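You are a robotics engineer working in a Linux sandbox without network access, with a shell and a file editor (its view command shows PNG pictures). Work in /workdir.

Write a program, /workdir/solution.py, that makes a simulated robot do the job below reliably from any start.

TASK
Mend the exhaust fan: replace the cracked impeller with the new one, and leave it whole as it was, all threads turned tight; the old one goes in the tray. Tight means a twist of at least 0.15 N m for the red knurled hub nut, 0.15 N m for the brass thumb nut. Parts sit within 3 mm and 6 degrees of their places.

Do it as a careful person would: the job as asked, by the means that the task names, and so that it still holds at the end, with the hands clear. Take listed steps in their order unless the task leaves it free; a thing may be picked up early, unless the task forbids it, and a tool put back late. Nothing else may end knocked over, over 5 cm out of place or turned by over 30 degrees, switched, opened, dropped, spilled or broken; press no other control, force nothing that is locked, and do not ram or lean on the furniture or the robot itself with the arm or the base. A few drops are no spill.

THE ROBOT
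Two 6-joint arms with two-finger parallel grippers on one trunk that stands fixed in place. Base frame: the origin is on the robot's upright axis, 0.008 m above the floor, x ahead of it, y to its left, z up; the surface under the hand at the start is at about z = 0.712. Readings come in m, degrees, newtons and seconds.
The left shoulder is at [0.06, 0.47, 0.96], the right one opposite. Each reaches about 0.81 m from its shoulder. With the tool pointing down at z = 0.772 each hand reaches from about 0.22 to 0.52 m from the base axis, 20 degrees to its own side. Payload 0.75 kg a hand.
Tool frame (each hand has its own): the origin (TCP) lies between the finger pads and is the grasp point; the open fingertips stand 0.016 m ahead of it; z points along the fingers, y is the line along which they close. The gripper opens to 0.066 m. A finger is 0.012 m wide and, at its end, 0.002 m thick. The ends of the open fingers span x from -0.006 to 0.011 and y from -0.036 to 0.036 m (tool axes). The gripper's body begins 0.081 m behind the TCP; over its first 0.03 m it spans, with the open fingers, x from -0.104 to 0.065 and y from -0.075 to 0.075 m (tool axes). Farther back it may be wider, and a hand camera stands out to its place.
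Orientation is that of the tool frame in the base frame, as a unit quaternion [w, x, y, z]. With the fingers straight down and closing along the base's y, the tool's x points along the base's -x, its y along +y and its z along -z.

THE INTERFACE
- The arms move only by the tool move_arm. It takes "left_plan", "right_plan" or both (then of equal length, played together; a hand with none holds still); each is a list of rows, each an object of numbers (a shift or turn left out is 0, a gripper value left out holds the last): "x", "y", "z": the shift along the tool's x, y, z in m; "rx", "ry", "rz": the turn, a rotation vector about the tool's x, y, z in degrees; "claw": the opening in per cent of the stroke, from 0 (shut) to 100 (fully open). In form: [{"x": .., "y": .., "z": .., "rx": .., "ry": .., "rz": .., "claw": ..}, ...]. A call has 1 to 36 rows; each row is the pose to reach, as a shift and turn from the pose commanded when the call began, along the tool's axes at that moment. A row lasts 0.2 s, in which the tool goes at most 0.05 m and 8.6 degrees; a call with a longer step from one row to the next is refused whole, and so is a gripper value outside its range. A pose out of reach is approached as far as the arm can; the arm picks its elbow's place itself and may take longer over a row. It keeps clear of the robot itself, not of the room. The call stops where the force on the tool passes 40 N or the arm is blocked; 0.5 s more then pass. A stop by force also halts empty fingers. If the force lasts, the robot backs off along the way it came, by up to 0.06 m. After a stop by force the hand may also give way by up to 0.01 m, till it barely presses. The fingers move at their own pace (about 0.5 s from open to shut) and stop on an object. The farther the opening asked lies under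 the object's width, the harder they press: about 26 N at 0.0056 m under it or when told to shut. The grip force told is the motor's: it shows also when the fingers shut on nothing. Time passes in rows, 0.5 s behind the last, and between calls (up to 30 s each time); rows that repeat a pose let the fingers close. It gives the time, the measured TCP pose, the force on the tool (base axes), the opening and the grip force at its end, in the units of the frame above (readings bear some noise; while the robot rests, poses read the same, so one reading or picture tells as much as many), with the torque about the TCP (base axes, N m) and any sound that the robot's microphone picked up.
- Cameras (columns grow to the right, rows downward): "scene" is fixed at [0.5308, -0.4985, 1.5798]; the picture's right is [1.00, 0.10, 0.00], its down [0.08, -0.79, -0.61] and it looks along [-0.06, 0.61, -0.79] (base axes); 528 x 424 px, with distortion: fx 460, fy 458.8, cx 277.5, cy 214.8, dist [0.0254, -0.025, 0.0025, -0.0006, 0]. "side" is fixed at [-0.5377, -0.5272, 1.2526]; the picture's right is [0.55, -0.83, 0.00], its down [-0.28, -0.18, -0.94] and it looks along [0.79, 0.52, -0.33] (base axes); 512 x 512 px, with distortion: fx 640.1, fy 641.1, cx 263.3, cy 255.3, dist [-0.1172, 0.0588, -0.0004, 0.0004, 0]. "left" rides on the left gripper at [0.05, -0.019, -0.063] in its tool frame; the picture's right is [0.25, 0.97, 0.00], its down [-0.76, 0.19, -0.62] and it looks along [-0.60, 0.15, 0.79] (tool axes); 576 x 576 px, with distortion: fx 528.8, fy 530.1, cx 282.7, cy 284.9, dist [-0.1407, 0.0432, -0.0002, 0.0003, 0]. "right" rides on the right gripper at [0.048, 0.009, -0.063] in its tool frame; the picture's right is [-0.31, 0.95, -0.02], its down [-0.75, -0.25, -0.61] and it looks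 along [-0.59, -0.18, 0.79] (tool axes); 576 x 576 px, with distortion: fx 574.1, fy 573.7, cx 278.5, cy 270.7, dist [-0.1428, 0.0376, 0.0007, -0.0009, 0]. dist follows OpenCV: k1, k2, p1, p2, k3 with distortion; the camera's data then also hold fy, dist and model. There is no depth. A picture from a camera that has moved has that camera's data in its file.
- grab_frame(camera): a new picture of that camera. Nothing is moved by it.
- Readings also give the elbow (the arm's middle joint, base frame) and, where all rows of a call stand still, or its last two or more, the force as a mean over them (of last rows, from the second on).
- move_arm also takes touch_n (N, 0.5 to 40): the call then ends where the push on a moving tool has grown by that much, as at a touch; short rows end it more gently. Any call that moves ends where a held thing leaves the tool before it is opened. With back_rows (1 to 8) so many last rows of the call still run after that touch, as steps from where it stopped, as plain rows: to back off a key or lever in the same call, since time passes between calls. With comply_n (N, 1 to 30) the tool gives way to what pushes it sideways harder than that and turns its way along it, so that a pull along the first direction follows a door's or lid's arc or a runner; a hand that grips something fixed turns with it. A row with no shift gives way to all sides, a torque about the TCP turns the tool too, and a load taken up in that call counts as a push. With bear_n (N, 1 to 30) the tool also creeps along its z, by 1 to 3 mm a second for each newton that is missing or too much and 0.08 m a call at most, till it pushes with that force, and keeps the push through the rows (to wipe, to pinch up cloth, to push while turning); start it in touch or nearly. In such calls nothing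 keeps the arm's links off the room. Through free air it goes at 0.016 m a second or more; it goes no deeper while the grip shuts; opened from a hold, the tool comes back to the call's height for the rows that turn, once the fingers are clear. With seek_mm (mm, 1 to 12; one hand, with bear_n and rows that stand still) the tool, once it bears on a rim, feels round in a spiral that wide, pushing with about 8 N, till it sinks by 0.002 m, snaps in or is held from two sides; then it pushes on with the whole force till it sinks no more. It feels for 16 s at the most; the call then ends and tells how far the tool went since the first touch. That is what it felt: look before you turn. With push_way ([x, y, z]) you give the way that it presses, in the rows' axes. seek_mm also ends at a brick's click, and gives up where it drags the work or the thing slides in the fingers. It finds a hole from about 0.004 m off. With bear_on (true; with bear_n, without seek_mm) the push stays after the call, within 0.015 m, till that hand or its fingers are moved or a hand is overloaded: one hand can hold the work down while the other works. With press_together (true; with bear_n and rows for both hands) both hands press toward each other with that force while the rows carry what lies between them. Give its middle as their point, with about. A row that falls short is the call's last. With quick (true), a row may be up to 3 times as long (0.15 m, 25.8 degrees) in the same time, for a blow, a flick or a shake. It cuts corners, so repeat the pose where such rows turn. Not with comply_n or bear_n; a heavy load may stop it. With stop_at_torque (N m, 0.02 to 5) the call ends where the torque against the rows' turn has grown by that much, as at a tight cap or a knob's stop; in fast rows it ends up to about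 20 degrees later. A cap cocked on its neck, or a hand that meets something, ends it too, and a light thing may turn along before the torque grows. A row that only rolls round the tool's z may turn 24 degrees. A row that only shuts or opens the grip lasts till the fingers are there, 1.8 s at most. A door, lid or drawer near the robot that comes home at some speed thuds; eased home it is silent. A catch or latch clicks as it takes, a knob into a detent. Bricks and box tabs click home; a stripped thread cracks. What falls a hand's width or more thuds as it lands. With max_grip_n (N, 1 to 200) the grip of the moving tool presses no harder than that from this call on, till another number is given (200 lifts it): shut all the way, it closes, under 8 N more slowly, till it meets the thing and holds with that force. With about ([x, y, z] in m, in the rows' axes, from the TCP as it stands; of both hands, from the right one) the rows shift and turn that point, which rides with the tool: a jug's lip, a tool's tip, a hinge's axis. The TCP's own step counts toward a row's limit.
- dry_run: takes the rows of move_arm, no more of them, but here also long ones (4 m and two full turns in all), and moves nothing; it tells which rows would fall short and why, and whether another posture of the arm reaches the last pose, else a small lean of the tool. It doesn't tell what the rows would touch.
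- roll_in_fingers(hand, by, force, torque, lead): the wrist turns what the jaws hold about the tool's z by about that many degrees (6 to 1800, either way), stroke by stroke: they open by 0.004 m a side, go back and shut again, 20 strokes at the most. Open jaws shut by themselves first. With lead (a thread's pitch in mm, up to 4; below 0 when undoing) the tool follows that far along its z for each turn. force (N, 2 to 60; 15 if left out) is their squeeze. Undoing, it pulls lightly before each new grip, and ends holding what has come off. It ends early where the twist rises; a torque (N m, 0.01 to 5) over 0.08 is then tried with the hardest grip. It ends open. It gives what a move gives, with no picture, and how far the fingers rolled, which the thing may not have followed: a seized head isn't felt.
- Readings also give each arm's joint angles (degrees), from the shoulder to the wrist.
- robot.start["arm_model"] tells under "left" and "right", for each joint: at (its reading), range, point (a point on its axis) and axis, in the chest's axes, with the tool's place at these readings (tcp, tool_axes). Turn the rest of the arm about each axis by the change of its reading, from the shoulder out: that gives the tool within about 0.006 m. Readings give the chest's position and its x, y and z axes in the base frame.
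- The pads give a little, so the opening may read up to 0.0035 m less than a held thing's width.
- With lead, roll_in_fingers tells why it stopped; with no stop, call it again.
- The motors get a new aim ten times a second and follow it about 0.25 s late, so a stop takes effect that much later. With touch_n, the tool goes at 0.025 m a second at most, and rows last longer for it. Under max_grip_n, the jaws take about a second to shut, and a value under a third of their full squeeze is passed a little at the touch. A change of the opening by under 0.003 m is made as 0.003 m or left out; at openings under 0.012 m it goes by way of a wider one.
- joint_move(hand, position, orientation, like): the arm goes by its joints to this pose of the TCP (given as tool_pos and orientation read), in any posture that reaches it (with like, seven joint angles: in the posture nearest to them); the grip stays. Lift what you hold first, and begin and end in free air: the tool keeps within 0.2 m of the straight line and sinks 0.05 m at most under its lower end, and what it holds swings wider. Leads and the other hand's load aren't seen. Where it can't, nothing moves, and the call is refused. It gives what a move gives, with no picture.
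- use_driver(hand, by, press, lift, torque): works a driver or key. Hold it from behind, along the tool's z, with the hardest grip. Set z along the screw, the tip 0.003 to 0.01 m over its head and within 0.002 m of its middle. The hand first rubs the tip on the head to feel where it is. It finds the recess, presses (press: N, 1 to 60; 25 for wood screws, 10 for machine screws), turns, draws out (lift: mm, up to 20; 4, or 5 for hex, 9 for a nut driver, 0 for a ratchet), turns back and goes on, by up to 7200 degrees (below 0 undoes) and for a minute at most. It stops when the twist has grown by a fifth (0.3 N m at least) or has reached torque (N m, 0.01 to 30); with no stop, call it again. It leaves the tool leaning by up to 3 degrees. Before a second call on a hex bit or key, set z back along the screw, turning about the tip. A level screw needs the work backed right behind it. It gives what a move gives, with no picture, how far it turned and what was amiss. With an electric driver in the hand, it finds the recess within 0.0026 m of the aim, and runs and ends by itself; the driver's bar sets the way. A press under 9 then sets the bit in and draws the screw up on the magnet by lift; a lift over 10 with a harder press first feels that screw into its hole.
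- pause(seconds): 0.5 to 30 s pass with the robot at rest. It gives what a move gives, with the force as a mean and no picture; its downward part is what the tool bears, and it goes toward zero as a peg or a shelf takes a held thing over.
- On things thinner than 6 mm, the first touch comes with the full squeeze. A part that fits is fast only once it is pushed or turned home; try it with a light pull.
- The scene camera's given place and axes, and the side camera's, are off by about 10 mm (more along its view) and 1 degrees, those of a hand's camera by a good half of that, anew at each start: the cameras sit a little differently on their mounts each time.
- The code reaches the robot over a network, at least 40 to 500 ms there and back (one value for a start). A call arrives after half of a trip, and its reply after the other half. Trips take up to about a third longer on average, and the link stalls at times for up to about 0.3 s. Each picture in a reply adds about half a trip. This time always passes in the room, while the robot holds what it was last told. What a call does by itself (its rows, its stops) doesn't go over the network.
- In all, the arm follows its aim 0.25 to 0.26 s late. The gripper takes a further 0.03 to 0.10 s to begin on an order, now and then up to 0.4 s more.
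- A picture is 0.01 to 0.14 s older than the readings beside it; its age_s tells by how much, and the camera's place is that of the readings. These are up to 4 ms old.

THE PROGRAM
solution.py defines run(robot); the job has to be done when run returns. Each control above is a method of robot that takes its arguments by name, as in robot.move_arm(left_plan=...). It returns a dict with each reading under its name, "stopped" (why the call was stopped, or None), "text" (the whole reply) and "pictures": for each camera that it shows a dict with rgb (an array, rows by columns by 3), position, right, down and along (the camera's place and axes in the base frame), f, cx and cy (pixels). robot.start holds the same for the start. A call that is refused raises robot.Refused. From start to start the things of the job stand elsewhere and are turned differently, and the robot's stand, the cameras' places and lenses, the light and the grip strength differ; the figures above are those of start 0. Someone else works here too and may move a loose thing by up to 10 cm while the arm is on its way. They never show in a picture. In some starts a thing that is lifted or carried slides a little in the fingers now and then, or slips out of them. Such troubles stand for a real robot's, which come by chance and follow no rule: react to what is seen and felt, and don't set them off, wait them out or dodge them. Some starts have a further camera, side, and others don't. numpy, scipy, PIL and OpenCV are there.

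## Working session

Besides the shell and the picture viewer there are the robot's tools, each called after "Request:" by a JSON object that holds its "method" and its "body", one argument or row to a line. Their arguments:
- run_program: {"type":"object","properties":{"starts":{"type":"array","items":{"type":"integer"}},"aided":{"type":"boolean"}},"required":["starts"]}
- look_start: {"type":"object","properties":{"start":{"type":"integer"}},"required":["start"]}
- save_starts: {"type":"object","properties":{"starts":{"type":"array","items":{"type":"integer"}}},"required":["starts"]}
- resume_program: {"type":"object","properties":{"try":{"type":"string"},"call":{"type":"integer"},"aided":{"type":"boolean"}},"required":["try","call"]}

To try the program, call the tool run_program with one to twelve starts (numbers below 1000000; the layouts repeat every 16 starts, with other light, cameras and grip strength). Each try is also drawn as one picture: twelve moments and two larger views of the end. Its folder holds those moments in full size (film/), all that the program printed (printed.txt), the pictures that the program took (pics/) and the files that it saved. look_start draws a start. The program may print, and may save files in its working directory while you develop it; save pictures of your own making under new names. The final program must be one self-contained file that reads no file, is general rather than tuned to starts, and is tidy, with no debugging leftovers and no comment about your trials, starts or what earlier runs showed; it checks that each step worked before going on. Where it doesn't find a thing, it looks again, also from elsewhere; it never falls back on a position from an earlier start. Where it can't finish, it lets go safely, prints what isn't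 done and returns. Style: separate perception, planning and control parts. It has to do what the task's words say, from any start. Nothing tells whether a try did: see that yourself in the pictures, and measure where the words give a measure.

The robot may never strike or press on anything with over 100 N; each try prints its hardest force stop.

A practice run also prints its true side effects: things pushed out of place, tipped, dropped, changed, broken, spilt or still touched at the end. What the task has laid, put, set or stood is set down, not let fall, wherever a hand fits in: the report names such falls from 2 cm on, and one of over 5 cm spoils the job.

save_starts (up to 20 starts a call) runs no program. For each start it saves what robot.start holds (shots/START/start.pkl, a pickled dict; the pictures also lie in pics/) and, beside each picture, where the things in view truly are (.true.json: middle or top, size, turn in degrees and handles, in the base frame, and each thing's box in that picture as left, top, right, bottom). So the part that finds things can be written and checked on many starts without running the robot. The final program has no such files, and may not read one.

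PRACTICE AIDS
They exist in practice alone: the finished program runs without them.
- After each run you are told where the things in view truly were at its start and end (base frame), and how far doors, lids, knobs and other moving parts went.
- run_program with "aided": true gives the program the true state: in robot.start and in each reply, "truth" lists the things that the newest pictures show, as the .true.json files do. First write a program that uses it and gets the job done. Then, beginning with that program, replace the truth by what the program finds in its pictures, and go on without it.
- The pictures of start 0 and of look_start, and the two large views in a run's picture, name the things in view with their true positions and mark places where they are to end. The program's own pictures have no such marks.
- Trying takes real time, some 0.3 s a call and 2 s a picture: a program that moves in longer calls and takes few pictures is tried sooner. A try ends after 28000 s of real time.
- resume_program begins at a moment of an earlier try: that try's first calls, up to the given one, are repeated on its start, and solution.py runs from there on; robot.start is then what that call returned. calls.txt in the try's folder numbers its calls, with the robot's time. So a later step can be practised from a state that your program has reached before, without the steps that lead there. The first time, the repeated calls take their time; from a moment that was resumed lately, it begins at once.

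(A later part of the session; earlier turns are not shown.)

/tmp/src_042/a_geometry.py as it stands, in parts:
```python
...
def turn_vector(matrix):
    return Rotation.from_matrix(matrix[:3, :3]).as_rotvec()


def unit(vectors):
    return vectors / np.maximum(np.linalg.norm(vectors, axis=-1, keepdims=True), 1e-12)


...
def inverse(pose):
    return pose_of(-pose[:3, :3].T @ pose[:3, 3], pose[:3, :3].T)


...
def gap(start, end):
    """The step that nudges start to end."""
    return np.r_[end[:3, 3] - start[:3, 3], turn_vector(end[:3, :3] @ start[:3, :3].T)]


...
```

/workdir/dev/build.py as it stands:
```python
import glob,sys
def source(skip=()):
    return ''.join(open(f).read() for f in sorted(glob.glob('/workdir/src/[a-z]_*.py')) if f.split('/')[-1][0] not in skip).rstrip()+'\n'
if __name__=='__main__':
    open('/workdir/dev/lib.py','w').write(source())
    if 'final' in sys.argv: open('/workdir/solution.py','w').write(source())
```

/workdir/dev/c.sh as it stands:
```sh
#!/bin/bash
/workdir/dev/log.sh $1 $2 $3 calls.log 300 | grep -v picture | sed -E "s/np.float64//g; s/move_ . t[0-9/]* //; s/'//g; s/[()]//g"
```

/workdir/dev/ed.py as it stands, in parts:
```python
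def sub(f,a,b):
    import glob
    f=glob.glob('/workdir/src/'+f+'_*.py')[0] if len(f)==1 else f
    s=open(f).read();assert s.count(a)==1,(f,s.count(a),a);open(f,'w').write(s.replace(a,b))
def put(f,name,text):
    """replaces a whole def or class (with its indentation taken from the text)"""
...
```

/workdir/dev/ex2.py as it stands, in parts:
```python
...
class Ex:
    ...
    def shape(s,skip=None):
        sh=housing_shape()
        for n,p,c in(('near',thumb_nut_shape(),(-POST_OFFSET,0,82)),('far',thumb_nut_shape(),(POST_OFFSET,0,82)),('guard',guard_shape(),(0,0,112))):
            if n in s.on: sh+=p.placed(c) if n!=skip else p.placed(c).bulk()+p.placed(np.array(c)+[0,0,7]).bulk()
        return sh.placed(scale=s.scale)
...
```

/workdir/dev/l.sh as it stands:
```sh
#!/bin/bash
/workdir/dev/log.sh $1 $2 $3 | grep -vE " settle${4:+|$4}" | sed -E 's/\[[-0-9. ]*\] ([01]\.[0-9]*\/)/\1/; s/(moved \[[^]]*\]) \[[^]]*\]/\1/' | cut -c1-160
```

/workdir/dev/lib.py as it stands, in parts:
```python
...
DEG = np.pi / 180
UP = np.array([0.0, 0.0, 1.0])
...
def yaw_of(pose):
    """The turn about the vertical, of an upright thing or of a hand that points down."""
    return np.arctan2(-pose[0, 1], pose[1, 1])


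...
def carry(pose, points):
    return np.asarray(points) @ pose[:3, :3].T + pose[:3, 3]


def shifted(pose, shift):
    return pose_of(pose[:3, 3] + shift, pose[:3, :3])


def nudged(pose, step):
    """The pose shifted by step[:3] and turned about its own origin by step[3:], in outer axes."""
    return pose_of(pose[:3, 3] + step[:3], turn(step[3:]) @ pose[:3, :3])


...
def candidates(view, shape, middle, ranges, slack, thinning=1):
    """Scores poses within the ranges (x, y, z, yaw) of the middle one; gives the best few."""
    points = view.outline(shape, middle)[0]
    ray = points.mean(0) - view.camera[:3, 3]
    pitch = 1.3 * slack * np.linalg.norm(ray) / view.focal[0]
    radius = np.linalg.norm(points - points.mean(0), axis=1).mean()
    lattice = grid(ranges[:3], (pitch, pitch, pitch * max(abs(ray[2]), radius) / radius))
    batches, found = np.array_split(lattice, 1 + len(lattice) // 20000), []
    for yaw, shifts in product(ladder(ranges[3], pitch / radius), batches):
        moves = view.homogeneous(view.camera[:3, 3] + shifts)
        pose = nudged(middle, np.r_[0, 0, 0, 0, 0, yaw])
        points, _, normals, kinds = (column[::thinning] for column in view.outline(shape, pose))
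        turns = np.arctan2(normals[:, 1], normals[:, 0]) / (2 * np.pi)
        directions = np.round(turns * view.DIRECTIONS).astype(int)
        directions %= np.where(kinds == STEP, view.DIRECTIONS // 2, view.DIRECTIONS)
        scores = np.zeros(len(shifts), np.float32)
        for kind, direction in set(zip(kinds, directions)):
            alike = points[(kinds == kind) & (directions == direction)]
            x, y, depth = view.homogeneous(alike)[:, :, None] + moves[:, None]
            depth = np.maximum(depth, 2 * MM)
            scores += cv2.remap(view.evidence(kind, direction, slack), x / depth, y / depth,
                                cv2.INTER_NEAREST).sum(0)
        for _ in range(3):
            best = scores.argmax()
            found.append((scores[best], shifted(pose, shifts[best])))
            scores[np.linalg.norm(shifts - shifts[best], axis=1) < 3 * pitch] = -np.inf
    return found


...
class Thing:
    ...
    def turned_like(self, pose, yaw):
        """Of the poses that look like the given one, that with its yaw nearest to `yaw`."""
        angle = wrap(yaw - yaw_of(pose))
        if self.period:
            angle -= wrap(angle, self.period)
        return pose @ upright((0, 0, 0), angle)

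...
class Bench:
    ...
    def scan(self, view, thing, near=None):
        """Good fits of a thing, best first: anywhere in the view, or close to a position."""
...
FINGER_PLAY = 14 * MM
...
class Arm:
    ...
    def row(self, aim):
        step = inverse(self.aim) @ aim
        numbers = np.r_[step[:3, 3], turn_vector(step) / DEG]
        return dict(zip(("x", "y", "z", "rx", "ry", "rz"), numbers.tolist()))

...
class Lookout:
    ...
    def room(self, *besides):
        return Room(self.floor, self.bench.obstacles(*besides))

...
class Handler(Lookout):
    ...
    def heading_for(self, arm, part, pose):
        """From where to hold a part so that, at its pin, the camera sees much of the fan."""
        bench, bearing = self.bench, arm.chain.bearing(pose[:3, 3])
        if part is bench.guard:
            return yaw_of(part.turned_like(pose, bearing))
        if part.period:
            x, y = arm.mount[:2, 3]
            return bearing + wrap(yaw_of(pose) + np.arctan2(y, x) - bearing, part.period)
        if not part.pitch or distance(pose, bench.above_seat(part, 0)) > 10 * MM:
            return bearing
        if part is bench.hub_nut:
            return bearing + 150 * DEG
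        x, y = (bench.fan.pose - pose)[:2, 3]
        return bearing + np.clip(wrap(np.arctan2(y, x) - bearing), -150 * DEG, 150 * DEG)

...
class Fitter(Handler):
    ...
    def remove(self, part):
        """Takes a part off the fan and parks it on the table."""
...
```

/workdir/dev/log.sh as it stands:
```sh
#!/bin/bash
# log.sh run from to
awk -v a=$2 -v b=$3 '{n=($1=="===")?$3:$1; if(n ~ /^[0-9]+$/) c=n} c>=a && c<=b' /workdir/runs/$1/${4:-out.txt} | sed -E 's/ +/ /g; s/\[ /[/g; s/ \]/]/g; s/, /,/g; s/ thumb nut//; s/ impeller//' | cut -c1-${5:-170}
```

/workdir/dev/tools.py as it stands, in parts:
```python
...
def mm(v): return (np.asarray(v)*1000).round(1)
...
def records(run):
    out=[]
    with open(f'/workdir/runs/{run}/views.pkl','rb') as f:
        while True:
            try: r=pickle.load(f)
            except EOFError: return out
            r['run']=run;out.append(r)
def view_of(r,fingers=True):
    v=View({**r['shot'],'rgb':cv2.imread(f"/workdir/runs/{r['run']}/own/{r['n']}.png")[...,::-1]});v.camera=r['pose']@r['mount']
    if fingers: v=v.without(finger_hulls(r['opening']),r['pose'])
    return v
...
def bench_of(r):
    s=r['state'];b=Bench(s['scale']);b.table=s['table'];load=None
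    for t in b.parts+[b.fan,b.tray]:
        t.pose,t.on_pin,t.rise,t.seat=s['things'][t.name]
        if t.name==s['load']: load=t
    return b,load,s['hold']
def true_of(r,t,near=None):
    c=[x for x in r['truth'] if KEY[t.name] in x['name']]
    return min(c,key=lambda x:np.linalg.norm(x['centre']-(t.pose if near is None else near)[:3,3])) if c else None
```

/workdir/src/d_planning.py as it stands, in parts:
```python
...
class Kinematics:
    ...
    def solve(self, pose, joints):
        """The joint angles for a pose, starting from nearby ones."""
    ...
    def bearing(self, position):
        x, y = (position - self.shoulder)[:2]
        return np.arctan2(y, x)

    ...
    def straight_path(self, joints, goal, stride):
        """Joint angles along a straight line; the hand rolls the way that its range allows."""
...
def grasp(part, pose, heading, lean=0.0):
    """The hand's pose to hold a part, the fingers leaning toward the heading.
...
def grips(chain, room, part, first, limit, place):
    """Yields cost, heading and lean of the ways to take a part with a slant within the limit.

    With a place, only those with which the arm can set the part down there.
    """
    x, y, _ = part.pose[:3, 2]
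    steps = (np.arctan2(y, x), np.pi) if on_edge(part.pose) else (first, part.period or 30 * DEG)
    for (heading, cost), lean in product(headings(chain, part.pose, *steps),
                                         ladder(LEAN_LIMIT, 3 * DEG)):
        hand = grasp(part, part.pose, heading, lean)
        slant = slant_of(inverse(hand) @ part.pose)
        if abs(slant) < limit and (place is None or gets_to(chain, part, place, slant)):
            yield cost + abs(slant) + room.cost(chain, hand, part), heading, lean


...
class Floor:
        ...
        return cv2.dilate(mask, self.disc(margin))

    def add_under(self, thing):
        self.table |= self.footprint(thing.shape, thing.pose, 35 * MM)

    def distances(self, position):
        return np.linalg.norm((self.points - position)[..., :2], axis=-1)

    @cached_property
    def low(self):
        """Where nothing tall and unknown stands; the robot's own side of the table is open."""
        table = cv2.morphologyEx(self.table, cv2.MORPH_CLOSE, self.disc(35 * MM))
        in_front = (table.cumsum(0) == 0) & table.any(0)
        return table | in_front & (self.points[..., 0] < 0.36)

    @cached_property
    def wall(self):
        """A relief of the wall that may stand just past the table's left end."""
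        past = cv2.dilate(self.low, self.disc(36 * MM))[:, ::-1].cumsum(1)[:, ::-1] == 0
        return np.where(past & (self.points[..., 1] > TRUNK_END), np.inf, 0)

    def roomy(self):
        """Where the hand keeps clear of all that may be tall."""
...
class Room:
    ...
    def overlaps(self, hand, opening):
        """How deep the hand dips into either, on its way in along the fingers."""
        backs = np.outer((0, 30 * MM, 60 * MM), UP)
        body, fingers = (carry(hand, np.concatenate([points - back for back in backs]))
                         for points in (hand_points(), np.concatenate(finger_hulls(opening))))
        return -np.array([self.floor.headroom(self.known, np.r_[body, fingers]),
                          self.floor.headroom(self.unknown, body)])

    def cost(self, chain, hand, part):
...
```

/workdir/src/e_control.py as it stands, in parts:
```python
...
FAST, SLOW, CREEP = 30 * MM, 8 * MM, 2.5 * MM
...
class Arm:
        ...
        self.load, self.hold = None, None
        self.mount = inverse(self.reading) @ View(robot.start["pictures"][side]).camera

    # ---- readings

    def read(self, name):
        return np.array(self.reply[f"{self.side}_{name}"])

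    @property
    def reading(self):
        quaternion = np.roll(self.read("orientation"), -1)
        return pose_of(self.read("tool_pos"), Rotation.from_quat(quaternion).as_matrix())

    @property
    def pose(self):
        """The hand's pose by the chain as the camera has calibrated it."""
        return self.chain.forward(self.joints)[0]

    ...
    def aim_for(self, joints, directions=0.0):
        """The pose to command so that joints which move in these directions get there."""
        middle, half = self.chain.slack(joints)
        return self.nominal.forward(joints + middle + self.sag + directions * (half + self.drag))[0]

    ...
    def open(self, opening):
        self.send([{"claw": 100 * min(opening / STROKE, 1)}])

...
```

View /workdir/v/a.png

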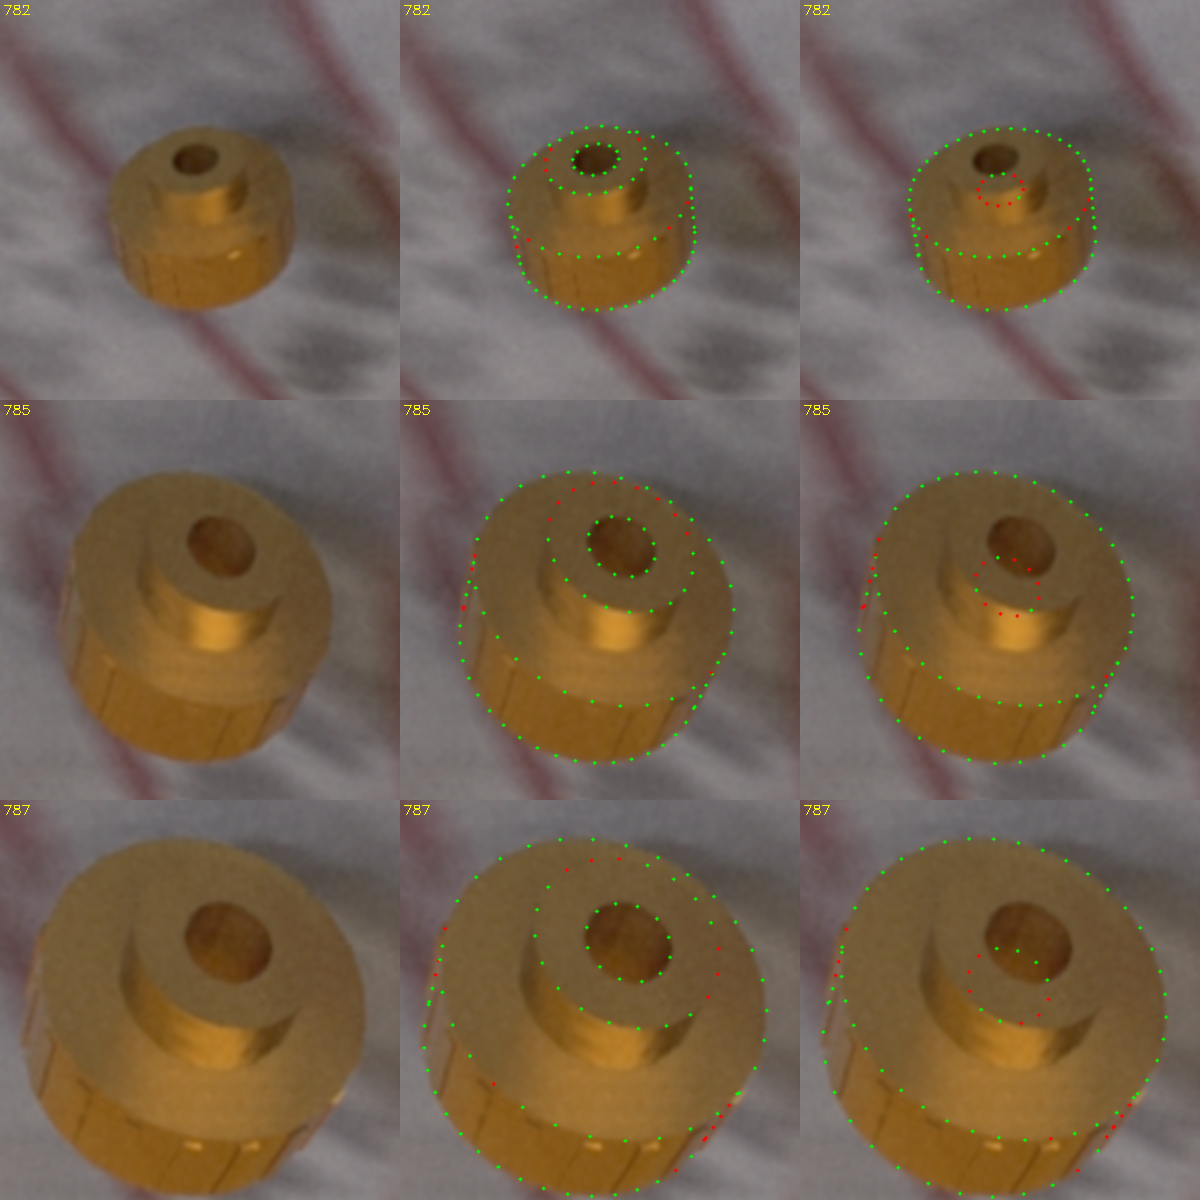

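```bash
cd /workdir/dev && cat ed.py; cat > t71.py <<'E'
from tools import *
run=sys.argv[1];k=int(sys.argv[2]);ns=[int(a) for a in sys.argv[3:]]
for r in records(run):
    if r['n'] not in ns: continue
    ns.remove(r['n'])
    b,load,hold=bench_of(r);p=b.parts[k];v=view_of(r);x=true_of(r,p)
    print(r['n'],x and (x['centre'],x['yaw'],x['tilt']),[(mm(f.pose[:3,3]),f.pose[:3,2],'%.2f/%d'%f[2:]) for f in b.scan(v,p,np.array(x['centre']))])
E
timeout 200 python t71.py 043_start140 0 782 821 860
cd /workdir && python - <<'E'
import sys; sys.path.insert(0,'dev')
from ed import *
sub('b','''    @property
    def radius(self):''','''    @cached_property
    def middle(self):
        """The point of the shape's axis that is level with the mean of its edges."""
        return np.concatenate([edges.points for edges in self.edges]).mean(0) * UP

    @property
    def radius(self):''')
sub('c','''        pose = nudged(middle, np.r_[0, 0, 0, 0, 0, yaw])
''','''        pose = nudged(middle, np.r_[0, 0, 0, 0, 0, yaw])
        pose = shifted(pose, carry(middle, shape.middle) - carry(pose, shape.middle))
''')
E
python dev/build.py; cd dev; timeout 200 python t71.py 043_start140 0 782 821 860
```

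```text
def sub(f,a,b):
    import glob
    f=glob.glob('/workdir/src/'+f+'_*.py')[0] if len(f)==1 else f
    s=open(f).read();assert s.count(a)==1,(f,s.count(a),a);open(f,'w').write(s.replace(a,b))
def put(f,name,text):
    """replaces a whole def or class (with its indentation taken from the text)"""
    import glob,re
    f=glob.glob('/workdir/src/'+f+'_*.py')[0];L=open(f).read().split('\n')
    hits=[i for i,l in enumerate(L) if re.match(r'\s*(def|class) '+name+r'\b',l)]
    text=text.strip('\n')
    if len(hits)>1: hits=[i for i in hits if L[i].split('(')[0]==text.split('(')[0]]
    assert len(hits)==1,(name,hits);i=hits[0];ind=len(L[i])-len(L[i].lstrip());j=i+1
    while j<len(L) and (not L[j].strip() or len(L[j])-len(L[j].lstrip())>ind): j+=1
    k=j
    while not L[j-1].strip(): j-=1
    open(f,'w').write('\n'.join(L[:i]+(text.split('\n')+L[j:] if text else L[k:])))
782 ([0.407, 0.528, 0.724], 161.0, 90) [(array([409.3, 544.9, 723.1]), array([-0.33 , -0.944,  0.008]), '0.81/63')]
821 ([0.407, 0.53, 0.724], 160.0, 90) [(array([409.6, 547.3, 723. ]), array([-0.336, -0.942,  0.006]), '0.86/67')]
860 ([0.405, 0.529, 0.724], 161.0, 90) [(array([404. , 540.1, 719.4]), array([-0.26 , -0.664,  0.701]), '0.81/60')]
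782 ([0.407, 0.528, 0.724], 161.0, 90) [(array([402.3, 524.2, 723.3]), array([0.317, 0.949, 0.008]), '0.91/80')]
821 ([0.407, 0.53, 0.724], 160.0, 90) [(array([402.5, 526.7, 723.1]), array([0.319, 0.948, 0.005]), '0.93/82')]
860 ([0.405, 0.529, 0.724], 161.0, 90) [(array([400.3, 526. , 723. ]), array([0.314, 0.949, 0.01 ]), '0.89/79')]
```

```bash
cd /workdir && grep -nE "guard|STEP" runs/043_start137/out.txt | grep -vE "see|settle" | cut -c1-170 | head -40; grep -E "set_down" runs/043_start137/out.txt | head
```

```text
22:54 approach l guard -58 0
29:=== STEP 69 SCRAMBLED
30:=== STEP 69 find the things (422s)
49:=== STEP 111 get the right hand's bearings (589s)
54:=== STEP 125 bring the fan within reach (618s)
55:=== STEP 126 take off the near thumb nut (618s)
88:=== STEP 201 take off the far thumb nut (807s)
122:=== STEP 279 take off the guard (1022s)
123:279 pull_off l guard
124:279 approach l guard -68
128:285 take l guard -68
149:=== STEP 304 take off the hub nut (1067s)
182:=== STEP 377 take off the collar (1231s)
204:=== STEP 398 take off the cracked impeller (1267s)
228:=== STEP 420 fit the new impeller (1306s)
267:=== STEP 460 lay the cracked impeller in the tray (1380s)
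304:=== STEP 506 fit the collar (1467s)
331:=== STEP 531 fit the hub nut (1510s)
375:=== STEP 621 fit the guard (1680s)
377:623    grip guard l [90.  0.]
378:623 pick_up l guard 90 0
379:623 approach l guard 90 0
383:629 take l guard 90 0
384:631 thread_on l guard
402:645 sits_home l guard
405:=== STEP 648 fit the far thumb nut (1730s)
449:=== STEP 762 fit the near thumb nut (1994s)
496:=== STEP 876 slide the fan back (2258s)
192 set_down l [399.  252.  725.1]
269 set_down l [462.  225.  725.1]
291 set_down l [457.5 427.5 725.1]
366 set_down l [340.5 283.5 725.1]
388 set_down l [408.  315.  725.1]
411 set_down l [534.  288.  725.1]
469 set_down l [304.5 -13.5 725.1]
492 set_down r [ 250.4 -243.7  729.1]
```

```bash
cd /workdir && python - <<'E'
import sys; sys.path.insert(0,'dev')
from ed import *
sub('f','''            return yaw_of(part.turned_like(pose, bearing))
''','''            return yaw_of(pose)
''')
sub('d','''    With a place, only those with which the arm can set the part down there.
''','''    With a place, only those with which the arm can set the part down there. An oblong part is
    best taken from the first heading, so that it goes back the same way round.
''')
sub('d','''            yield cost + abs(slant) + room.cost(chain, hand, part), heading, lean
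''','''            swapped = part.period == np.pi and np.cos(heading - first) < 0
            yield cost + 0.2 * swapped + abs(slant) + room.cost(chain, hand, part), heading, lean
''')
E
python dev/build.py; cp dev/wrapper.py solution.py; cat dev/wrapper.py; sed -n 1,200p dev/hook.py | grep -n -iE "resume|state_|glob" 
```

```text
import sys; sys.path.insert(0,'/workdir/dev')
from hook import go
def run(robot): go(robot)
64:            f=sorted(glob.glob('/workdir/runs/*/state_*_%.1f.pkl'%robot.start['clock']))[-1];print('resumed',f)
78:                c=spy.pause(seconds=.5)['clock'];pickle.dump((job,k,spy.n),open('state_%d_%.1f.pkl'%(spy.n,c),'wb'))
```

Request:
{"method": "resume_program", "body": {
  "try": "043_start140",
  "call": 761,
  "aided": true
}}

```text
start 140: the program ran to its end; ended at 1932 s after 173 calls; force stops 0; side effects: fan frame was pushed out of place; picture: runs/044_start140/film.png
truly, at the start (base frame, m): new impeller middle [0.35, 0.071, 0.727], turned 52.0 degrees; brass collar middle [0.389, 0.25, 0.776], turned -82.0 degrees; wire guard middle [0.389, 0.25, 0.795], turned -37.0 degrees; red knurled hub nut middle [0.389, 0.25, 0.79], turned -82.0 degrees; brass thumb nut middle [0.312, 0.308, 0.782], turned -82.0 degrees; brass thumb nut middle [0.466, 0.192, 0.782], turned -82.0 degrees; cracked impeller middle [0.389, 0.247, 0.757], turned -82.0 degrees; fan scrap top [0.377, -0.1, 0.716], turned -104.0 degrees; tray middle [0.377, -0.1, 0.722], turned -104.0 degrees; green exhaust fan middle [0.389, 0.25, 0.751], turned -82.0 degrees; see-through carrier bag middle [0.575, -0.1, 0.771]; batten holder middle [0.549, -0.048, 0.733], turned -88.0 degrees; wide yellow tape roll middle [0.59, 0.021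, 0.743], turned -88.0 degrees; batten holder middle [0.55, -0.117, 0.733], turned -88.0 degrees; ceiling rose middle [0.637, -0.088, 0.766], turned -88.0 degrees; screw box middle [0.561, -0.188, 0.731], turned -83.0 degrees
truly, at the end (base frame, m): new impeller middle [0.347, 0.333, 0.757], turned 43.0 degrees; brass collar middle [0.344, 0.331, 0.776], turned -96.0 degrees; wire guard middle [0.345, 0.331, 0.795], turned -56.0 degrees; red knurled hub nut middle [0.344, 0.331, 0.791], turned -161.0 degrees; brass thumb nut middle [0.291, 0.411, 0.782], turned -38.0 degrees; brass thumb nut middle [0.398, 0.252, 0.782], turned -44.0 degrees; cracked impeller middle [0.38, -0.098, 0.73], turned 168.0 degrees; fan scrap top [0.377, -0.1, 0.716], turned -104.0 degrees; green exhaust fan middle [0.344, 0.331, 0.751], turned -101.0 degrees; lead's lamp holder middle [0.54, -0.334, 0.729], turned 138.0 degrees; lamp holder push bar middle [0.542, -0.337, 0.729], slid to -0.003 (shut -0.003, open 0.003); holder box middle [0.625, -0.424, 0.744], turned -88.0 degrees; fan plate box middle [0.65, -0.549, 0.768], turned -41.0 degrees; screw box middle [0.561, -0.188, 0.731], turned -83.0 degrees; exhaust fan leaflet middle [0.713, 0.333, 0.845], turned -103.0 degrees; white cable coil middle [0.652, -0.551, 0.733], turned -89.0 degrees
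truly, parts that move: lamp holder push bar slides from -3 (shut) to 3 (open) mm: -3 at the start, -3 to -3 on the way, -3 at the end
```

Request:
{"method": "resume_program", "body": {
  "try": "043_start137",
  "call": 621,
  "aided": true
}}

```text
start 137: the program ran to its end; ended at 1668 s after 297 calls; force stops 0; side effects: none; picture: runs/045_start137/film.png
truly, at the start (base frame, m): new impeller middle [0.308, -0.063, 0.736], turned -103.0 degrees; brass collar middle [0.386, 0.152, 0.786], turned -102.0 degrees; wire guard middle [0.386, 0.152, 0.804], turned -57.0 degrees; red knurled hub nut middle [0.386, 0.152, 0.8], turned -102.0 degrees; brass thumb nut middle [0.334, 0.232, 0.792], turned -102.0 degrees; brass thumb nut middle [0.438, 0.072, 0.792], turned -102.0 degrees; cracked impeller middle [0.386, 0.149, 0.767], turned -102.0 degrees; fan scrap top [0.253, -0.239, 0.726], turned -118.0 degrees; green exhaust fan middle [0.386, 0.152, 0.761], turned -102.0 degrees; tray middle [0.253, -0.239, 0.731], turned -118.0 degrees; wide yellow tape roll middle [0.497, -0.152, 0.754], turned -103.0 degrees; batten holder middle [0.44, -0.206, 0.743], turned -103.0 degrees; see-through carrier bag middle [0.451, -0.263, 0.778]; batten holder middle [0.423, -0.273, 0.743], turned -103.0 degrees; exhaust fan leaflet middle [0.679, 0.16, 0.855], turned -104.0 degrees; ceiling rose middle [0.514, -0.269, 0.778], turned -103.0 degrees
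truly, at the end (base frame, m): new impeller middle [0.365, 0.126, 0.767], turned -112.0 degrees; brass collar middle [0.367, 0.128, 0.786], turned -122.0 degrees; wire guard middle [0.368, 0.128, 0.804], turned 114.0 degrees; red knurled hub nut middle [0.367, 0.128, 0.8], turned -170.0 degrees; brass thumb nut middle [0.328, 0.215, 0.792], turned -109.0 degrees; brass thumb nut middle [0.406, 0.041, 0.792], turned 44.0 degrees; cracked impeller middle [0.254, -0.241, 0.74], turned -114.0 degrees; fan scrap top [0.253, -0.239, 0.726], turned -118.0 degrees; lead's lamp holder middle [0.375, -0.465, 0.739], turned 131.0 degrees; lamp holder push bar middle [0.377, -0.468, 0.739], slid to -0.003 (shut -0.003, open 0.003); screw box middle [0.415, -0.344, 0.739], turned -97.0 degrees; holder box middle [0.414, -0.589, 0.754], turned -103.0 degrees; see-through carrier bag middle [0.451, -0.263, 0.778]; green lead middle [0.561, -0.478, 0.776]; batten holder middle [0.423, -0.273, 0.743], turned -103.0 degrees; drill bit box middle [0.533, -0.458, 0.746], turned -103.0 degrees
truly, parts that move: lamp holder push bar slides from -3 (shut) to 3 (open) mm: -3 at the start, -3 to -3 on the way, -3 at the end
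```

```bash
cd /workdir && head -12 runs/045_start137/out.txt | cut -c1-200; dev/l.sh 043_start137 285 304; cd dev; cat > t72.py <<'E'
from tools import *
import hook
job,k,n=pickle.load(open(glob.glob('/workdir/runs/043_start137/state_621_*')[0],'rb'))
g=job.bench.guard;arm=job.left;room=job.room(g)
print(mm(g.pose[:3,3]),yaw_of(g.pose)/DEG,arm.chain.bearing(g.pose[:3,3])/DEG,yaw_of(job.bench.fan.pose)/DEG)
for h in(-90,90): print(h,room.overlaps(grasp(g,g.pose,h*DEG),g.width+FINGER_PLAY),room.cost(arm.chain,grasp(g,g.pose,h*DEG),g))
E
python t72.py
```

```text
resumed /workdir/runs/043_start137/state_621_1228.9.pkl
=== STEP 621 fit the guard (0s)
622    no reach [461.3 425.2 776.8] -90
623    no reach [461.3 424.7 776.9] -90
624    no reach [461.3 425.8 777.1] -90
625    no reach [461.4 424.1 777. ] -90
626    no reach [461.3 426.4 777.4] -90
627    no reach [461.4 423.5 777. ] -90
628    no reach [461.3 427.  777.6] -90
629    no reach [461.4 423.  777. ] -90
630    no reach [461.3 427.6 777.8] -90
631    grip guard l [90.  0.]
285 see guard [-0.1 -0.3 -0.4] 0.88/164 T[366,127,780] y-67 t0 rise -0.68
285 take l guard -68
288 moved [-0. -0. -1.1] F [0.2 -0.3 -2.]
289 held [0.9 -0.3 -0.4] 0.72/113 w28.8 F[0.2 -0.3 -2.] T[366,127,793] y-67 t0
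289 see fan [-0.2 -0.3 -0.6] 0.84/74 T[366,128,722] y-113 t0
289 offset [1.5 12.4] travel 14.9
290 moved [0.1 0. -1.3] F [0.8 -1.6 -1.2]
291 held [0. -0.1 -0.] 0.75/118 w28.8 F[0.8 -1.6 -1.2] T[366,127,807] y-67 t0
291 see fan [0.1 0.2 0.1] 0.87/76 T[366,128,722] y-113 t0
291 offset [1.6 26.7] travel 14.9
291 set_down l [457.5 427.5 725.1]
294 held [-0.4 0.4 0.5] 0.82/129 w28.8 F[2.6 -1.4 -1.8] T[457,433,736] y-89 t0
294 lower l [457.7 425.9 777.5]
295 moved [1.3 -0.4 2.1] F [-0.6 -0.2 3.8]
296 moved [2.6 -0.7 5.9] F [-0.7 -0.3 6.]
296 let_go l
300 see guard [0.8 0.6 0.] 0.87/174 T[460,433,721] y-89 t0
=== STEP 301 see how the blades stand (1062s)
301 find l cracked
303 see fan [-0. 0.2 -0.3] 0.87/221 T[366,128,722] y-113 t0
303 on pin cracked [-3. -2.9 -6.1] 0.47/67 0.1
=== STEP 304 take off the hub nut (1067s)
304 pull_off l hub nut
304 approach l hub nut -49
[461.4 427.3 723. ] -89.70160308858583 -6.087527212774485 -62.27120200004537
-90 [-0.036 -0.102] 0.0
90 [-0.036 -0.102] 0.0
```

```bash
cd /workdir && grep dry runs/045_start137/calls.log | cut -c1-420 | sed -n '1,2p;10p'; grep -n "def reaches" -A22 src/e_control.py; grep -n "def travel" -A22 src/e_control.py; grep -c "no reach" runs/04[13]_*/out.txt | tr '\n' ' '; dev/c.sh 043_start137 617 621
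```

```text
622 dry left hand would fall short: row 6 (row 6: joint 6 at its end (1 is at the shoulder); short by 0.015 m and 101.0 degrees; another posture of the arm reaches the last pose)
623 dry left hand would fall short: row 6 (row 6: joint 6 at its end (1 is at the shoulder); short by 0.014 m and 103.0 degrees; another posture of the arm reaches the last pose)
631 dry every row is in reach
124:    def reaches(self, goal):
125-        """Asks the robot whether the hand gets to a pose, with a little room toward the trunk."""
126-        path = self.chain.straight_path(self.joints, shifted(goal, (-4 * MM, 0, 0)), FAST)
127-        rows = [self.row(self.aim_for(joints)) for joints in path[::-5][::-1]]
128-        try:
129-            return "in reach" in self.robot.dry_run(**{f"{self.side}_plan": rows})["text"]
130-        except self.robot.Refused:
131-            return False
132-
133-    def aim_for(self, joints, directions=0.0):
134-        """The pose to command so that joints which move in these directions get there."""
135-        middle, half = self.chain.slack(joints)
136-        return self.nominal.forward(joints + middle + self.sag + directions * (half + self.drag))[0]
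137-
138-    def anchor(self):
139-        """In free air: commands an absolute pose, so that the aim is known exactly."""
140-        self.aim = self.aim_for(self.joints)
141-        quaternion = np.roll(Rotation.from_matrix(self.aim[:3, :3]).as_quat(), 1)
142-        self.call(self.robot.joint_move, hand=self.side, position=self.aim[:3, 3].tolist(),
143-                  orientation=quaternion.tolist())
144-
145-    def move(self, *goals, stride=FAST, opening=None, free=True):
146-        """Goes along straight lines. Moves through free air teach how much the joints sag."""
176:    def travel(self, goal, level, opening=None):
177-        """Goes up, across at no less than the given height, and down."""
178-        up, across = (self.chain.within_reach(shifted(pose, max(level - pose[2, 3], 0) * UP))
179-                      for pose in (self.pose, goal))
180-        self.move(up, up, across, across, self.chain.within_reach(goal), opening=opening)
181-
182-    def subdivided(self, aims):
183-        """The poses, with more in between where a row would be too long."""
184-        result = []
185-        for before, after in zip([self.aim] + aims, aims):
186-            step = gap(before, after)
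187-            length, angle = np.linalg.norm(step.reshape(2, 3), axis=1)
188-            count = int(max(length / 0.047, angle / (8 * DEG))) + 1
189-            result += [nudged(before, step * (k + 1) / count) for k in range(count)]
190-        return result
191-
192-    def settle(self, goal, tolerance=0.8 * MM):
193-        """Corrects until the readings show the goal; heights count half."""
194-        for _ in range(4):
195-            miss = gap(self.pose, goal)
196-            if abs(miss[2]) > 1.6 * tolerance or np.linalg.norm(miss[:2]) > 2.5 * MM:
197-                self.move(goal, stride=SLOW)
198-            elif np.linalg.norm(miss[:2]) > tolerance:
runs/041_start113/out.txt:0 runs/041_start114/out.txt:0 runs/041_start117/out.txt:0 runs/041_start118/out.txt:0 runs/041_start119/out.txt:14 runs/041_start120/out.txt:0 runs/041_start121/out.txt:0 runs/041_start122/out.txt:0 runs/041_start124/out.txt:0 runs/041_start125/out.txt:0 runs/041_start126/out.txt:0 runs/041_start127/out.txt:1 runs/043_start128/out.txt:0 runs/043_start129/out.txt:3 runs/043_start130/out.txt:0 runs/043_start133/out.txt:0 runs/043_start134/out.txt:1 runs/043_start135/out.txt:17 runs/043_start136/out.txt:0 runs/043_start137/out.txt:1 runs/043_start138/out.txt:0 runs/043_start140/out.txt:4 runs/043_start141/out.txt:0 runs/043_start142/out.txt:0 617 1 {claw: 56.2} [364.7 132. 808.9] j7 25.9 F [-0.79,0.79,-1.05] Tz -0.02 w 37.0 0.1 
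618 25 {x: -2.8,y: 1.5,z: -47.8,rz: -115.6} [364.8 132.1 849.9] j7 140.8 F [0.5,-0.1,-1.3] Tz 0.02 w 37.0 0.0 
619 5 {x: -1.8,y: 2.7,z: 7.8,rz: -6.1} [365.5 131.5 850.4] j7 147.4 F [0.8,-1.3,0.1] Tz 0.02 w 37.0 0.1 
621 pause r t1229/1680 1 {} {seconds: 0.5} [338.7 -428.9 1028.5] j7 7.0 F [0.7,0.36,0.44] Tz -0.01 w 65.8 0.1 
```

```bash
cd /workdir/dev; cat >> t72.py <<'E'
hand=grasp(g,g.pose,-90*DEG)
print(arm.joints/DEG,arm.chain.solve(hand,arm.joints)/DEG)
path=arm.chain.straight_path(arm.joints,hand,FAST)
for j in path[::-5][::-1]: print(j/DEG)
E
python t72.py; sed -n 1,123p ../src/e_control.py; sed -n 145,175p ../src/e_control.py
```

```text
[461.4 427.3 723. ] -89.70160308858583 -6.087527212774485 -62.27120200004537
-90 [-0.036 -0.102] 0.0
90 [-0.036 -0.102] 0.0
[ 48.688  28.423  90.572  -2.014  61.478 147.37 ] [  6.376  29.219 107.303  -1.883  44.204 273.63 ]
[ 42.67   25.814  97.894  -1.977  56.81  109.447]
[ 36.042  24.359 103.362  -1.946  52.845  70.912]
[ 28.901  24.019 107.048  -1.924  49.545  31.866]
[ 21.419  24.76  108.949  -1.91   46.946  -7.52 ]
[ 13.825  26.522 109.039  -1.897  45.13  -47.017]
[  6.376  29.219 107.303  -1.883  44.204 -86.37 ]
# ======================================================================================
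# Control
# ======================================================================================

STROKE = 66 * MM
FAST, SLOW, CREEP = 30 * MM, 8 * MM, 2.5 * MM


class Setback(Exception):
    """A step did not work out; it may be tried again."""


class Stopped(Setback):
    """A move has ended before its goal."""


class Arm:
    """One arm with its hand and camera. It makes up for the sag and friction of the joints."""

    ROWS = 36
    JOINTS = [0, 1, 3, 4, 5, 6]

    def __init__(self, robot, side):
        self.robot, self.side, self.reply = robot, side, robot.start
        angles, points, axes = (np.array(robot.start["arm_model"][side][name])[self.JOINTS]
                                for name in ("at", "point", "axis"))
        self.senses = np.r_[np.ones(5), -np.sign(axes[5] @ self.reading[:3, 2])]
        self.nominal = Kinematics(self.senses * angles * DEG,
                                  points + robot.start["chest position"],
                                  self.senses[:, None] * unit(axes), self.reading)
        self.chain = self.nominal
        self.joints = self.chain.home
        self.aim = self.reading
        self.sag, self.drag = np.zeros(6), np.zeros(6)
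        self.load, self.hold = None, None
        self.mount = inverse(self.reading) @ View(robot.start["pictures"][side]).camera

    # ---- readings

    def read(self, name):
        return np.array(self.reply[f"{self.side}_{name}"])

    @property
    def reading(self):
        quaternion = np.roll(self.read("orientation"), -1)
        return pose_of(self.read("tool_pos"), Rotation.from_quat(quaternion).as_matrix())

    @property
    def pose(self):
        """The hand's pose by the chain as the camera has calibrated it."""
        return self.chain.forward(self.joints)[0]

    @property
    def opening(self):
        return float(self.read("gripper_width"))

    @property
    def twist(self):
        """The torque against a clockwise roll, the joint's own friction included."""
        return -self.read("wrist_torque") @ self.reading[:3, 2]

    @property
    def holding(self):
        return abs(self.opening - self.load.width + 1.5 * MM) < 5 * MM

    @property
    def runs_true(self):
        """Whether the load's axis is about the one that the hand rolls round."""
        return abs(self.hold[0, 3]) < 3.5 * MM and -self.hold[2, 2] > np.cos(6 * DEG)

    def hand_for(self, pose):
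        """Where the hand has to be for its load to have this pose."""
        return pose @ inverse(self.hold)

    def photograph(self):
        view = View(self.robot.grab_frame(camera=self.side)["pictures"][self.side])
        view.camera = self.pose @ self.mount
        return view

    def placed(self, view, joints, opening):
        """A view as taken at these joint angles, without the fingers."""
        pose = self.chain.forward(joints)[0]
        view.camera = pose @ self.mount
        return view.without(finger_hulls(opening), pose)

    def look(self):
        return self.placed(self.photograph(), self.joints, self.opening)

    # ---- moves

    def call(self, control, **arguments):
        try:
            self.reply = control(**arguments)
        except self.robot.Refused as refusal:
            self.aim = self.aim_for(self.joints)
            raise Setback(f"a move was refused: {refusal}") from None
        angles = self.senses * self.read("joint angles")[self.JOINTS] * DEG
        self.joints = self.nominal.solve(self.reading, angles)

    def send(self, rows, **options):
        self.call(self.robot.move_arm, **{f"{self.side}_plan": rows}, **options)
        if self.reply["stopped"]:
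            self.aim = self.reading
            raise Stopped(self.reply["stopped"])

    def row(self, aim):
        step = inverse(self.aim) @ aim
        numbers = np.r_[step[:3, 3], turn_vector(step) / DEG]
        return dict(zip(("x", "y", "z", "rx", "ry", "rz"), numbers.tolist()))

    def play(self, aims, claw=None):
        """Commands a series of poses, one for each row."""
        while aims:
            rows = [self.row(aim) for aim in takewhile(
                lambda aim: np.linalg.norm(gap(self.aim, aim)[3:]) < 120 * DEG, aims[:self.ROWS])]
            if claw is not None:
                rows[0]["claw"] = claw
            self.aim, aims = aims[len(rows) - 1], aims[len(rows):]
            self.send(rows)
            if "out of reach" in self.reply["text"]:
                self.anchor()
                raise Setback("the hand does not get there")

    def move(self, *goals, stride=FAST, opening=None, free=True):
        """Goes along straight lines. Moves through free air teach how much the joints sag."""
        path = [self.joints]
        for goal in goals:
            path += self.chain.straight_path(path[-1], goal, stride)
        self.follow(path, opening, free)

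    def trim(self, step):
        """Shifts and turns the hand a little by the wrist alone, which is finer than the arm."""
        level = [0, 1, 5]
        change = np.linalg.solve(self.chain.forward(self.joints)[1][level, 3:], step[level])
        self.follow([self.joints, self.joints + np.r_[0, 0, 0, change]])

    def follow(self, path, opening=None, free=True):
        path.insert(-1, 0.3 * path[-2] + 0.7 * path[-1])
        directions, aims = np.zeros(6), []
        for before, after in zip(path, path[1:]):
            directions = np.clip(directions + (after - before) / (0.12 * DEG), -1, 1)
            if not aims:
                aims.append(self.aim_for(before, directions))
            aims.append(self.aim_for(after, directions))
        aims = self.subdivided(aims) + [aims[-1]] * 2 + [self.aim_for(path[-1])]
        self.play(aims, None if opening is None else 100 * opening / STROKE)
        if free:
            self.learn(path[-1], directions)

    def learn(self, wanted, directions):
        shortfall = np.clip(wanted - self.joints, -1.5 * DEG, 1.5 * DEG)
        self.sag += 0.3 * shortfall
        self.drag += 0.12 * shortfall * directions
```

```bash
cd /workdir; grep -n "\.row(" src/*.py dev/hook.py; grep -n "def unit" -A3 src/a_geometry.py; sed -n 198,290p src/e_control.py
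```

```text
src/e_control.py:114:            rows = [self.row(aim) for aim in takewhile(
src/e_control.py:127:        rows = [self.row(self.aim_for(joints)) for joints in path[::-5][::-1]]
39:def unit(vectors):
40-    return vectors / np.maximum(np.linalg.norm(vectors, axis=-1, keepdims=True), 1e-12)
41-
42-
            elif np.linalg.norm(miss[:2]) > tolerance:
                self.trim(miss)

    def press(self, depth):
        """Aims that far below the hand with the shoulder alone; a depth of 0 eases off."""
        path = [self.chain.swung(self.joints, drop)
                for drop in np.linspace(0, depth, 2 + int(abs(depth) / CREEP))]
        directions = np.sign(path[-1] - self.joints)
        self.play(self.subdivided([self.aim_for(joints, directions) for joints in path]))

    def touch_down(self, goal, depth, span):
        """Comes down on a pose by the shoulder alone, whose lag then cannot push the hand aside.

        Points as far as `span` beside the hand have to land well too.
        """
        chain = self.chain
        above = chain.forward(chain.swung(chain.solve(goal, self.joints), -4.5 * MM))[0]
        self.move(above, stride=SLOW)
        self.settle(above, 1.8 * MM)
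        for tolerance in np.linspace(0.35, 0.85, 7) * MM:
            miss = gap(chain.forward(chain.swung(self.joints, (self.pose - goal)[2, 3]))[0], goal)
            if np.linalg.norm(miss[:2]) + span * abs(miss[5]) < tolerance:
                break
            self.trim(miss)
        self.press((self.pose - goal)[2, 3] + depth)

    def grip(self, force):
        self.send([{"claw": 0}], max_grip_n=force)

    def open(self, opening):
        self.send([{"claw": 100 * min(opening / STROKE, 1)}])

    def roll(self, angle, pitch=0.0):
        """Rolls clockwise about the fingers' axis, following a thread of that pitch."""
        count, advance = int(abs(angle) / (23.5 * DEG)) + 1, pitch * angle / (2 * np.pi)
        self.aim = self.aim @ upright(advance * UP, angle)
        self.send([{"rz": share * angle / DEG, "z": share * advance}
                   for share in np.arange(1, count + 1) / count])

    def roll_to(self, angle, pitch=0.0):
        """Rolls to an angle that is counted clockwise from the middle of the joint's range."""
        self.roll(angle + self.joints[5], pitch)
```

```bash
cd /workdir && python - <<'E'
import sys; sys.path.insert(0,'dev')
from ed import *
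put('e','row','''
    def rows(self, aims):
        """The rows for a series of poses; their turns may grow past half a circle."""
        rows, turned = [], np.zeros(3)
        for step in inverse(self.aim) @ np.array(aims):
            short = turn_vector(step)
            turned = min(short, short - 2 * np.pi * unit(short), key=partial(math.dist, turned))
            numbers = np.r_[step[:3, 3], turned / DEG]
            rows.append(dict(zip(("x", "y", "z", "rx", "ry", "rz"), numbers.tolist())))
        return rows
''')
sub('e','''            rows = [self.row(aim) for aim in takewhile(
                lambda aim: np.linalg.norm(gap(self.aim, aim)[3:]) < 120 * DEG, aims[:self.ROWS])]
''','''            rows = self.rows(list(takewhile(
                lambda aim: np.linalg.norm(gap(self.aim, aim)[3:]) < 120 * DEG, aims[:self.ROWS])))
''')
sub('e','''        rows = [self.row(self.aim_for(joints)) for joints in path[::-5][::-1]]
''','''        rows = self.rows([self.aim_for(joints) for joints in path[::-5][::-1]])
''')
E
sed -n 1,36p src/a_geometry.py; cat dev/build.py
```

```text
"""Replace the cracked impeller of an exhaust fan.

The fan is taken apart from the top (thumb nuts, guard, hub nut, collar, impeller), the loose
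parts are parked on the free cloth beside it, and it is built up again round the new impeller.
The arm's readings are only roughly right, so each grasp and each fit is steered by a hand camera.

Parts of this file: geometry, shapes of the things, perception, planning, control, the job.
Lengths are in metres, angles in radians unless named otherwise; a pose is a 4 x 4 matrix.
"""
from collections import namedtuple
from contextlib import contextmanager, suppress
from copy import copy
from functools import cached_property, partial
from itertools import combinations, product, takewhile

import cv2
import numpy as np
from scipy.optimize import least_squares
from scipy.spatial.transform import Rotation

# ======================================================================================
# Geometry
# ======================================================================================

MM = 0.001
DEG = np.pi / 180
UP = np.array([0.0, 0.0, 1.0])
FINGERS_DOWN = np.diag([-1.0, 1.0, -1.0])


def turn(vector):
    return cv2.Rodrigues(np.asarray(vector, float))[0]


def turn_vector(matrix):
    return Rotation.from_matrix(matrix[:3, :3]).as_rotvec()
import glob,sys
def source(skip=()):
    return ''.join(open(f).read() for f in sorted(glob.glob('/workdir/src/[a-z]_*.py')) if f.split('/')[-1][0] not in skip).rstrip()+'\n'
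if __name__=='__main__':
    open('/workdir/dev/lib.py','w').write(source())
    if 'final' in sys.argv: open('/workdir/solution.py','w').write(source())
```

```bash
cd /workdir && python - <<'E'
import sys; sys.path.insert(0,'dev')
from ed import *
sub('e','''            turned = min(short, short - 2 * np.pi * unit(short), key=partial(math.dist, turned))
''','''            wrapped = np.linalg.norm(short - turned) > np.pi
            turned = short - 2 * np.pi * unit(short) * wrapped
''')
E
python dev/build.py; cp dev/wrapper.py solution.py
```

```text
(no output)
```

Request:
{"method": "resume_program", "body": {
  "try": "043_start137",
  "call": 621,
  "aided": true
}}

```text
start 137: the program ran to its end; ended at 1629 s after 265 calls; force stops 0; side effects: none; picture: runs/046_start137/film.png
truly, at the start (base frame, m): new impeller middle [0.308, -0.063, 0.736], turned -103.0 degrees; brass collar middle [0.386, 0.152, 0.786], turned -102.0 degrees; wire guard middle [0.386, 0.152, 0.804], turned -57.0 degrees; red knurled hub nut middle [0.386, 0.152, 0.8], turned -102.0 degrees; brass thumb nut middle [0.334, 0.232, 0.792], turned -102.0 degrees; brass thumb nut middle [0.438, 0.072, 0.792], turned -102.0 degrees; cracked impeller middle [0.386, 0.149, 0.767], turned -102.0 degrees; fan scrap top [0.253, -0.239, 0.726], turned -118.0 degrees; green exhaust fan middle [0.386, 0.152, 0.761], turned -102.0 degrees; tray middle [0.253, -0.239, 0.731], turned -118.0 degrees; wide yellow tape roll middle [0.497, -0.152, 0.754], turned -103.0 degrees; batten holder middle [0.44, -0.206, 0.743], turned -103.0 degrees; see-through carrier bag middle [0.451, -0.263, 0.778]; batten holder middle [0.423, -0.273, 0.743], turned -103.0 degrees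; exhaust fan leaflet middle [0.679, 0.16, 0.855], turned -104.0 degrees; ceiling rose middle [0.514, -0.269, 0.778], turned -103.0 degrees
truly, at the end (base frame, m): new impeller middle [0.356, 0.133, 0.767], turned -106.0 degrees; brass collar middle [0.357, 0.136, 0.786], turned -115.0 degrees; wire guard middle [0.356, 0.136, 0.804], turned -59.0 degrees; red knurled hub nut middle [0.357, 0.136, 0.8], turned -164.0 degrees; brass thumb nut middle [0.308, 0.218, 0.792], turned -102.0 degrees; brass thumb nut middle [0.405, 0.054, 0.792], turned 52.0 degrees; cracked impeller middle [0.254, -0.241, 0.74], turned -114.0 degrees; fan scrap top [0.253, -0.239, 0.726], turned -118.0 degrees; lead's lamp holder middle [0.375, -0.465, 0.739], turned 131.0 degrees; lamp holder push bar middle [0.377, -0.468, 0.739], slid to -0.003 (shut -0.003, open 0.003); screw box middle [0.415, -0.344, 0.739], turned -97.0 degrees; holder box middle [0.414, -0.589, 0.754], turned -103.0 degrees; see-through carrier bag middle [0.451, -0.263, 0.778]; green lead middle [0.561, -0.478, 0.776]; batten holder middle [0.423, -0.273, 0.743], turned -103.0 degrees; drill bit box middle [0.533, -0.458, 0.746], turned -103.0 degrees
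truly, parts that move: lamp holder push bar slides from -3 (shut) to 3 (open) mm: -3 at the start, -3 to -3 on the way, -3 at the end
```

```bash
cd /workdir && python dev/build.py final && cp solution.py /tmp/final_047.py && rm -rf /tmp/src_047 && cp -r src /tmp/src_047 && python -m py_compile solution.py && awk 'length>100{print FILENAME": "FNR}' solution.py; wc -l solution.py; grep -nE "truth|open\(['\"f]|pickle|imwrite|import " solution.py; python -m pyflakes solution.py 2>&1 | head; grep -nE "#" solution.py | grep -vE "# (=====|----)" | cut -c1-130
```

```text
2219 solution.py
10:from collections import namedtuple
11:from contextlib import contextmanager, suppress
12:from copy import copy
13:from functools import cached_property, partial
14:from itertools import combinations, product, takewhile
16:import cv2
17:import numpy as np
18:from scipy.optimize import least_squares
19:from scipy.spatial.transform import Rotation
python3.13: No module named pyflakes
22:# Geometry
120:# Shapes of the things (own frames with z up from the foot, nominal sizes in millimetres)
123:# Kinds of edge: any change of colour, the border of something green, the border of something
124:# dark. The last two run with the thing on their left.
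127:# An edge with a bulge is the outline of a tube of that radius, to the right of its middle line.
367:# Perception
370:# `count` edge points of a shape were matched, which is `share` of those in view.
374:# Tints, as weights on the logarithms of red, green and blue.
881:# Planning
1252:# Control
1499:# The job: looking about
1505:# Places (x, y, heading in degrees) from which the left hand sees all that the arms reach.
1715:# The job: handling loose parts
1861:# The job: working on the fan
2112:# The job: its steps
2117:# Besides setbacks, a picture or a pose on which the arithmetic fails is worth another try.
```

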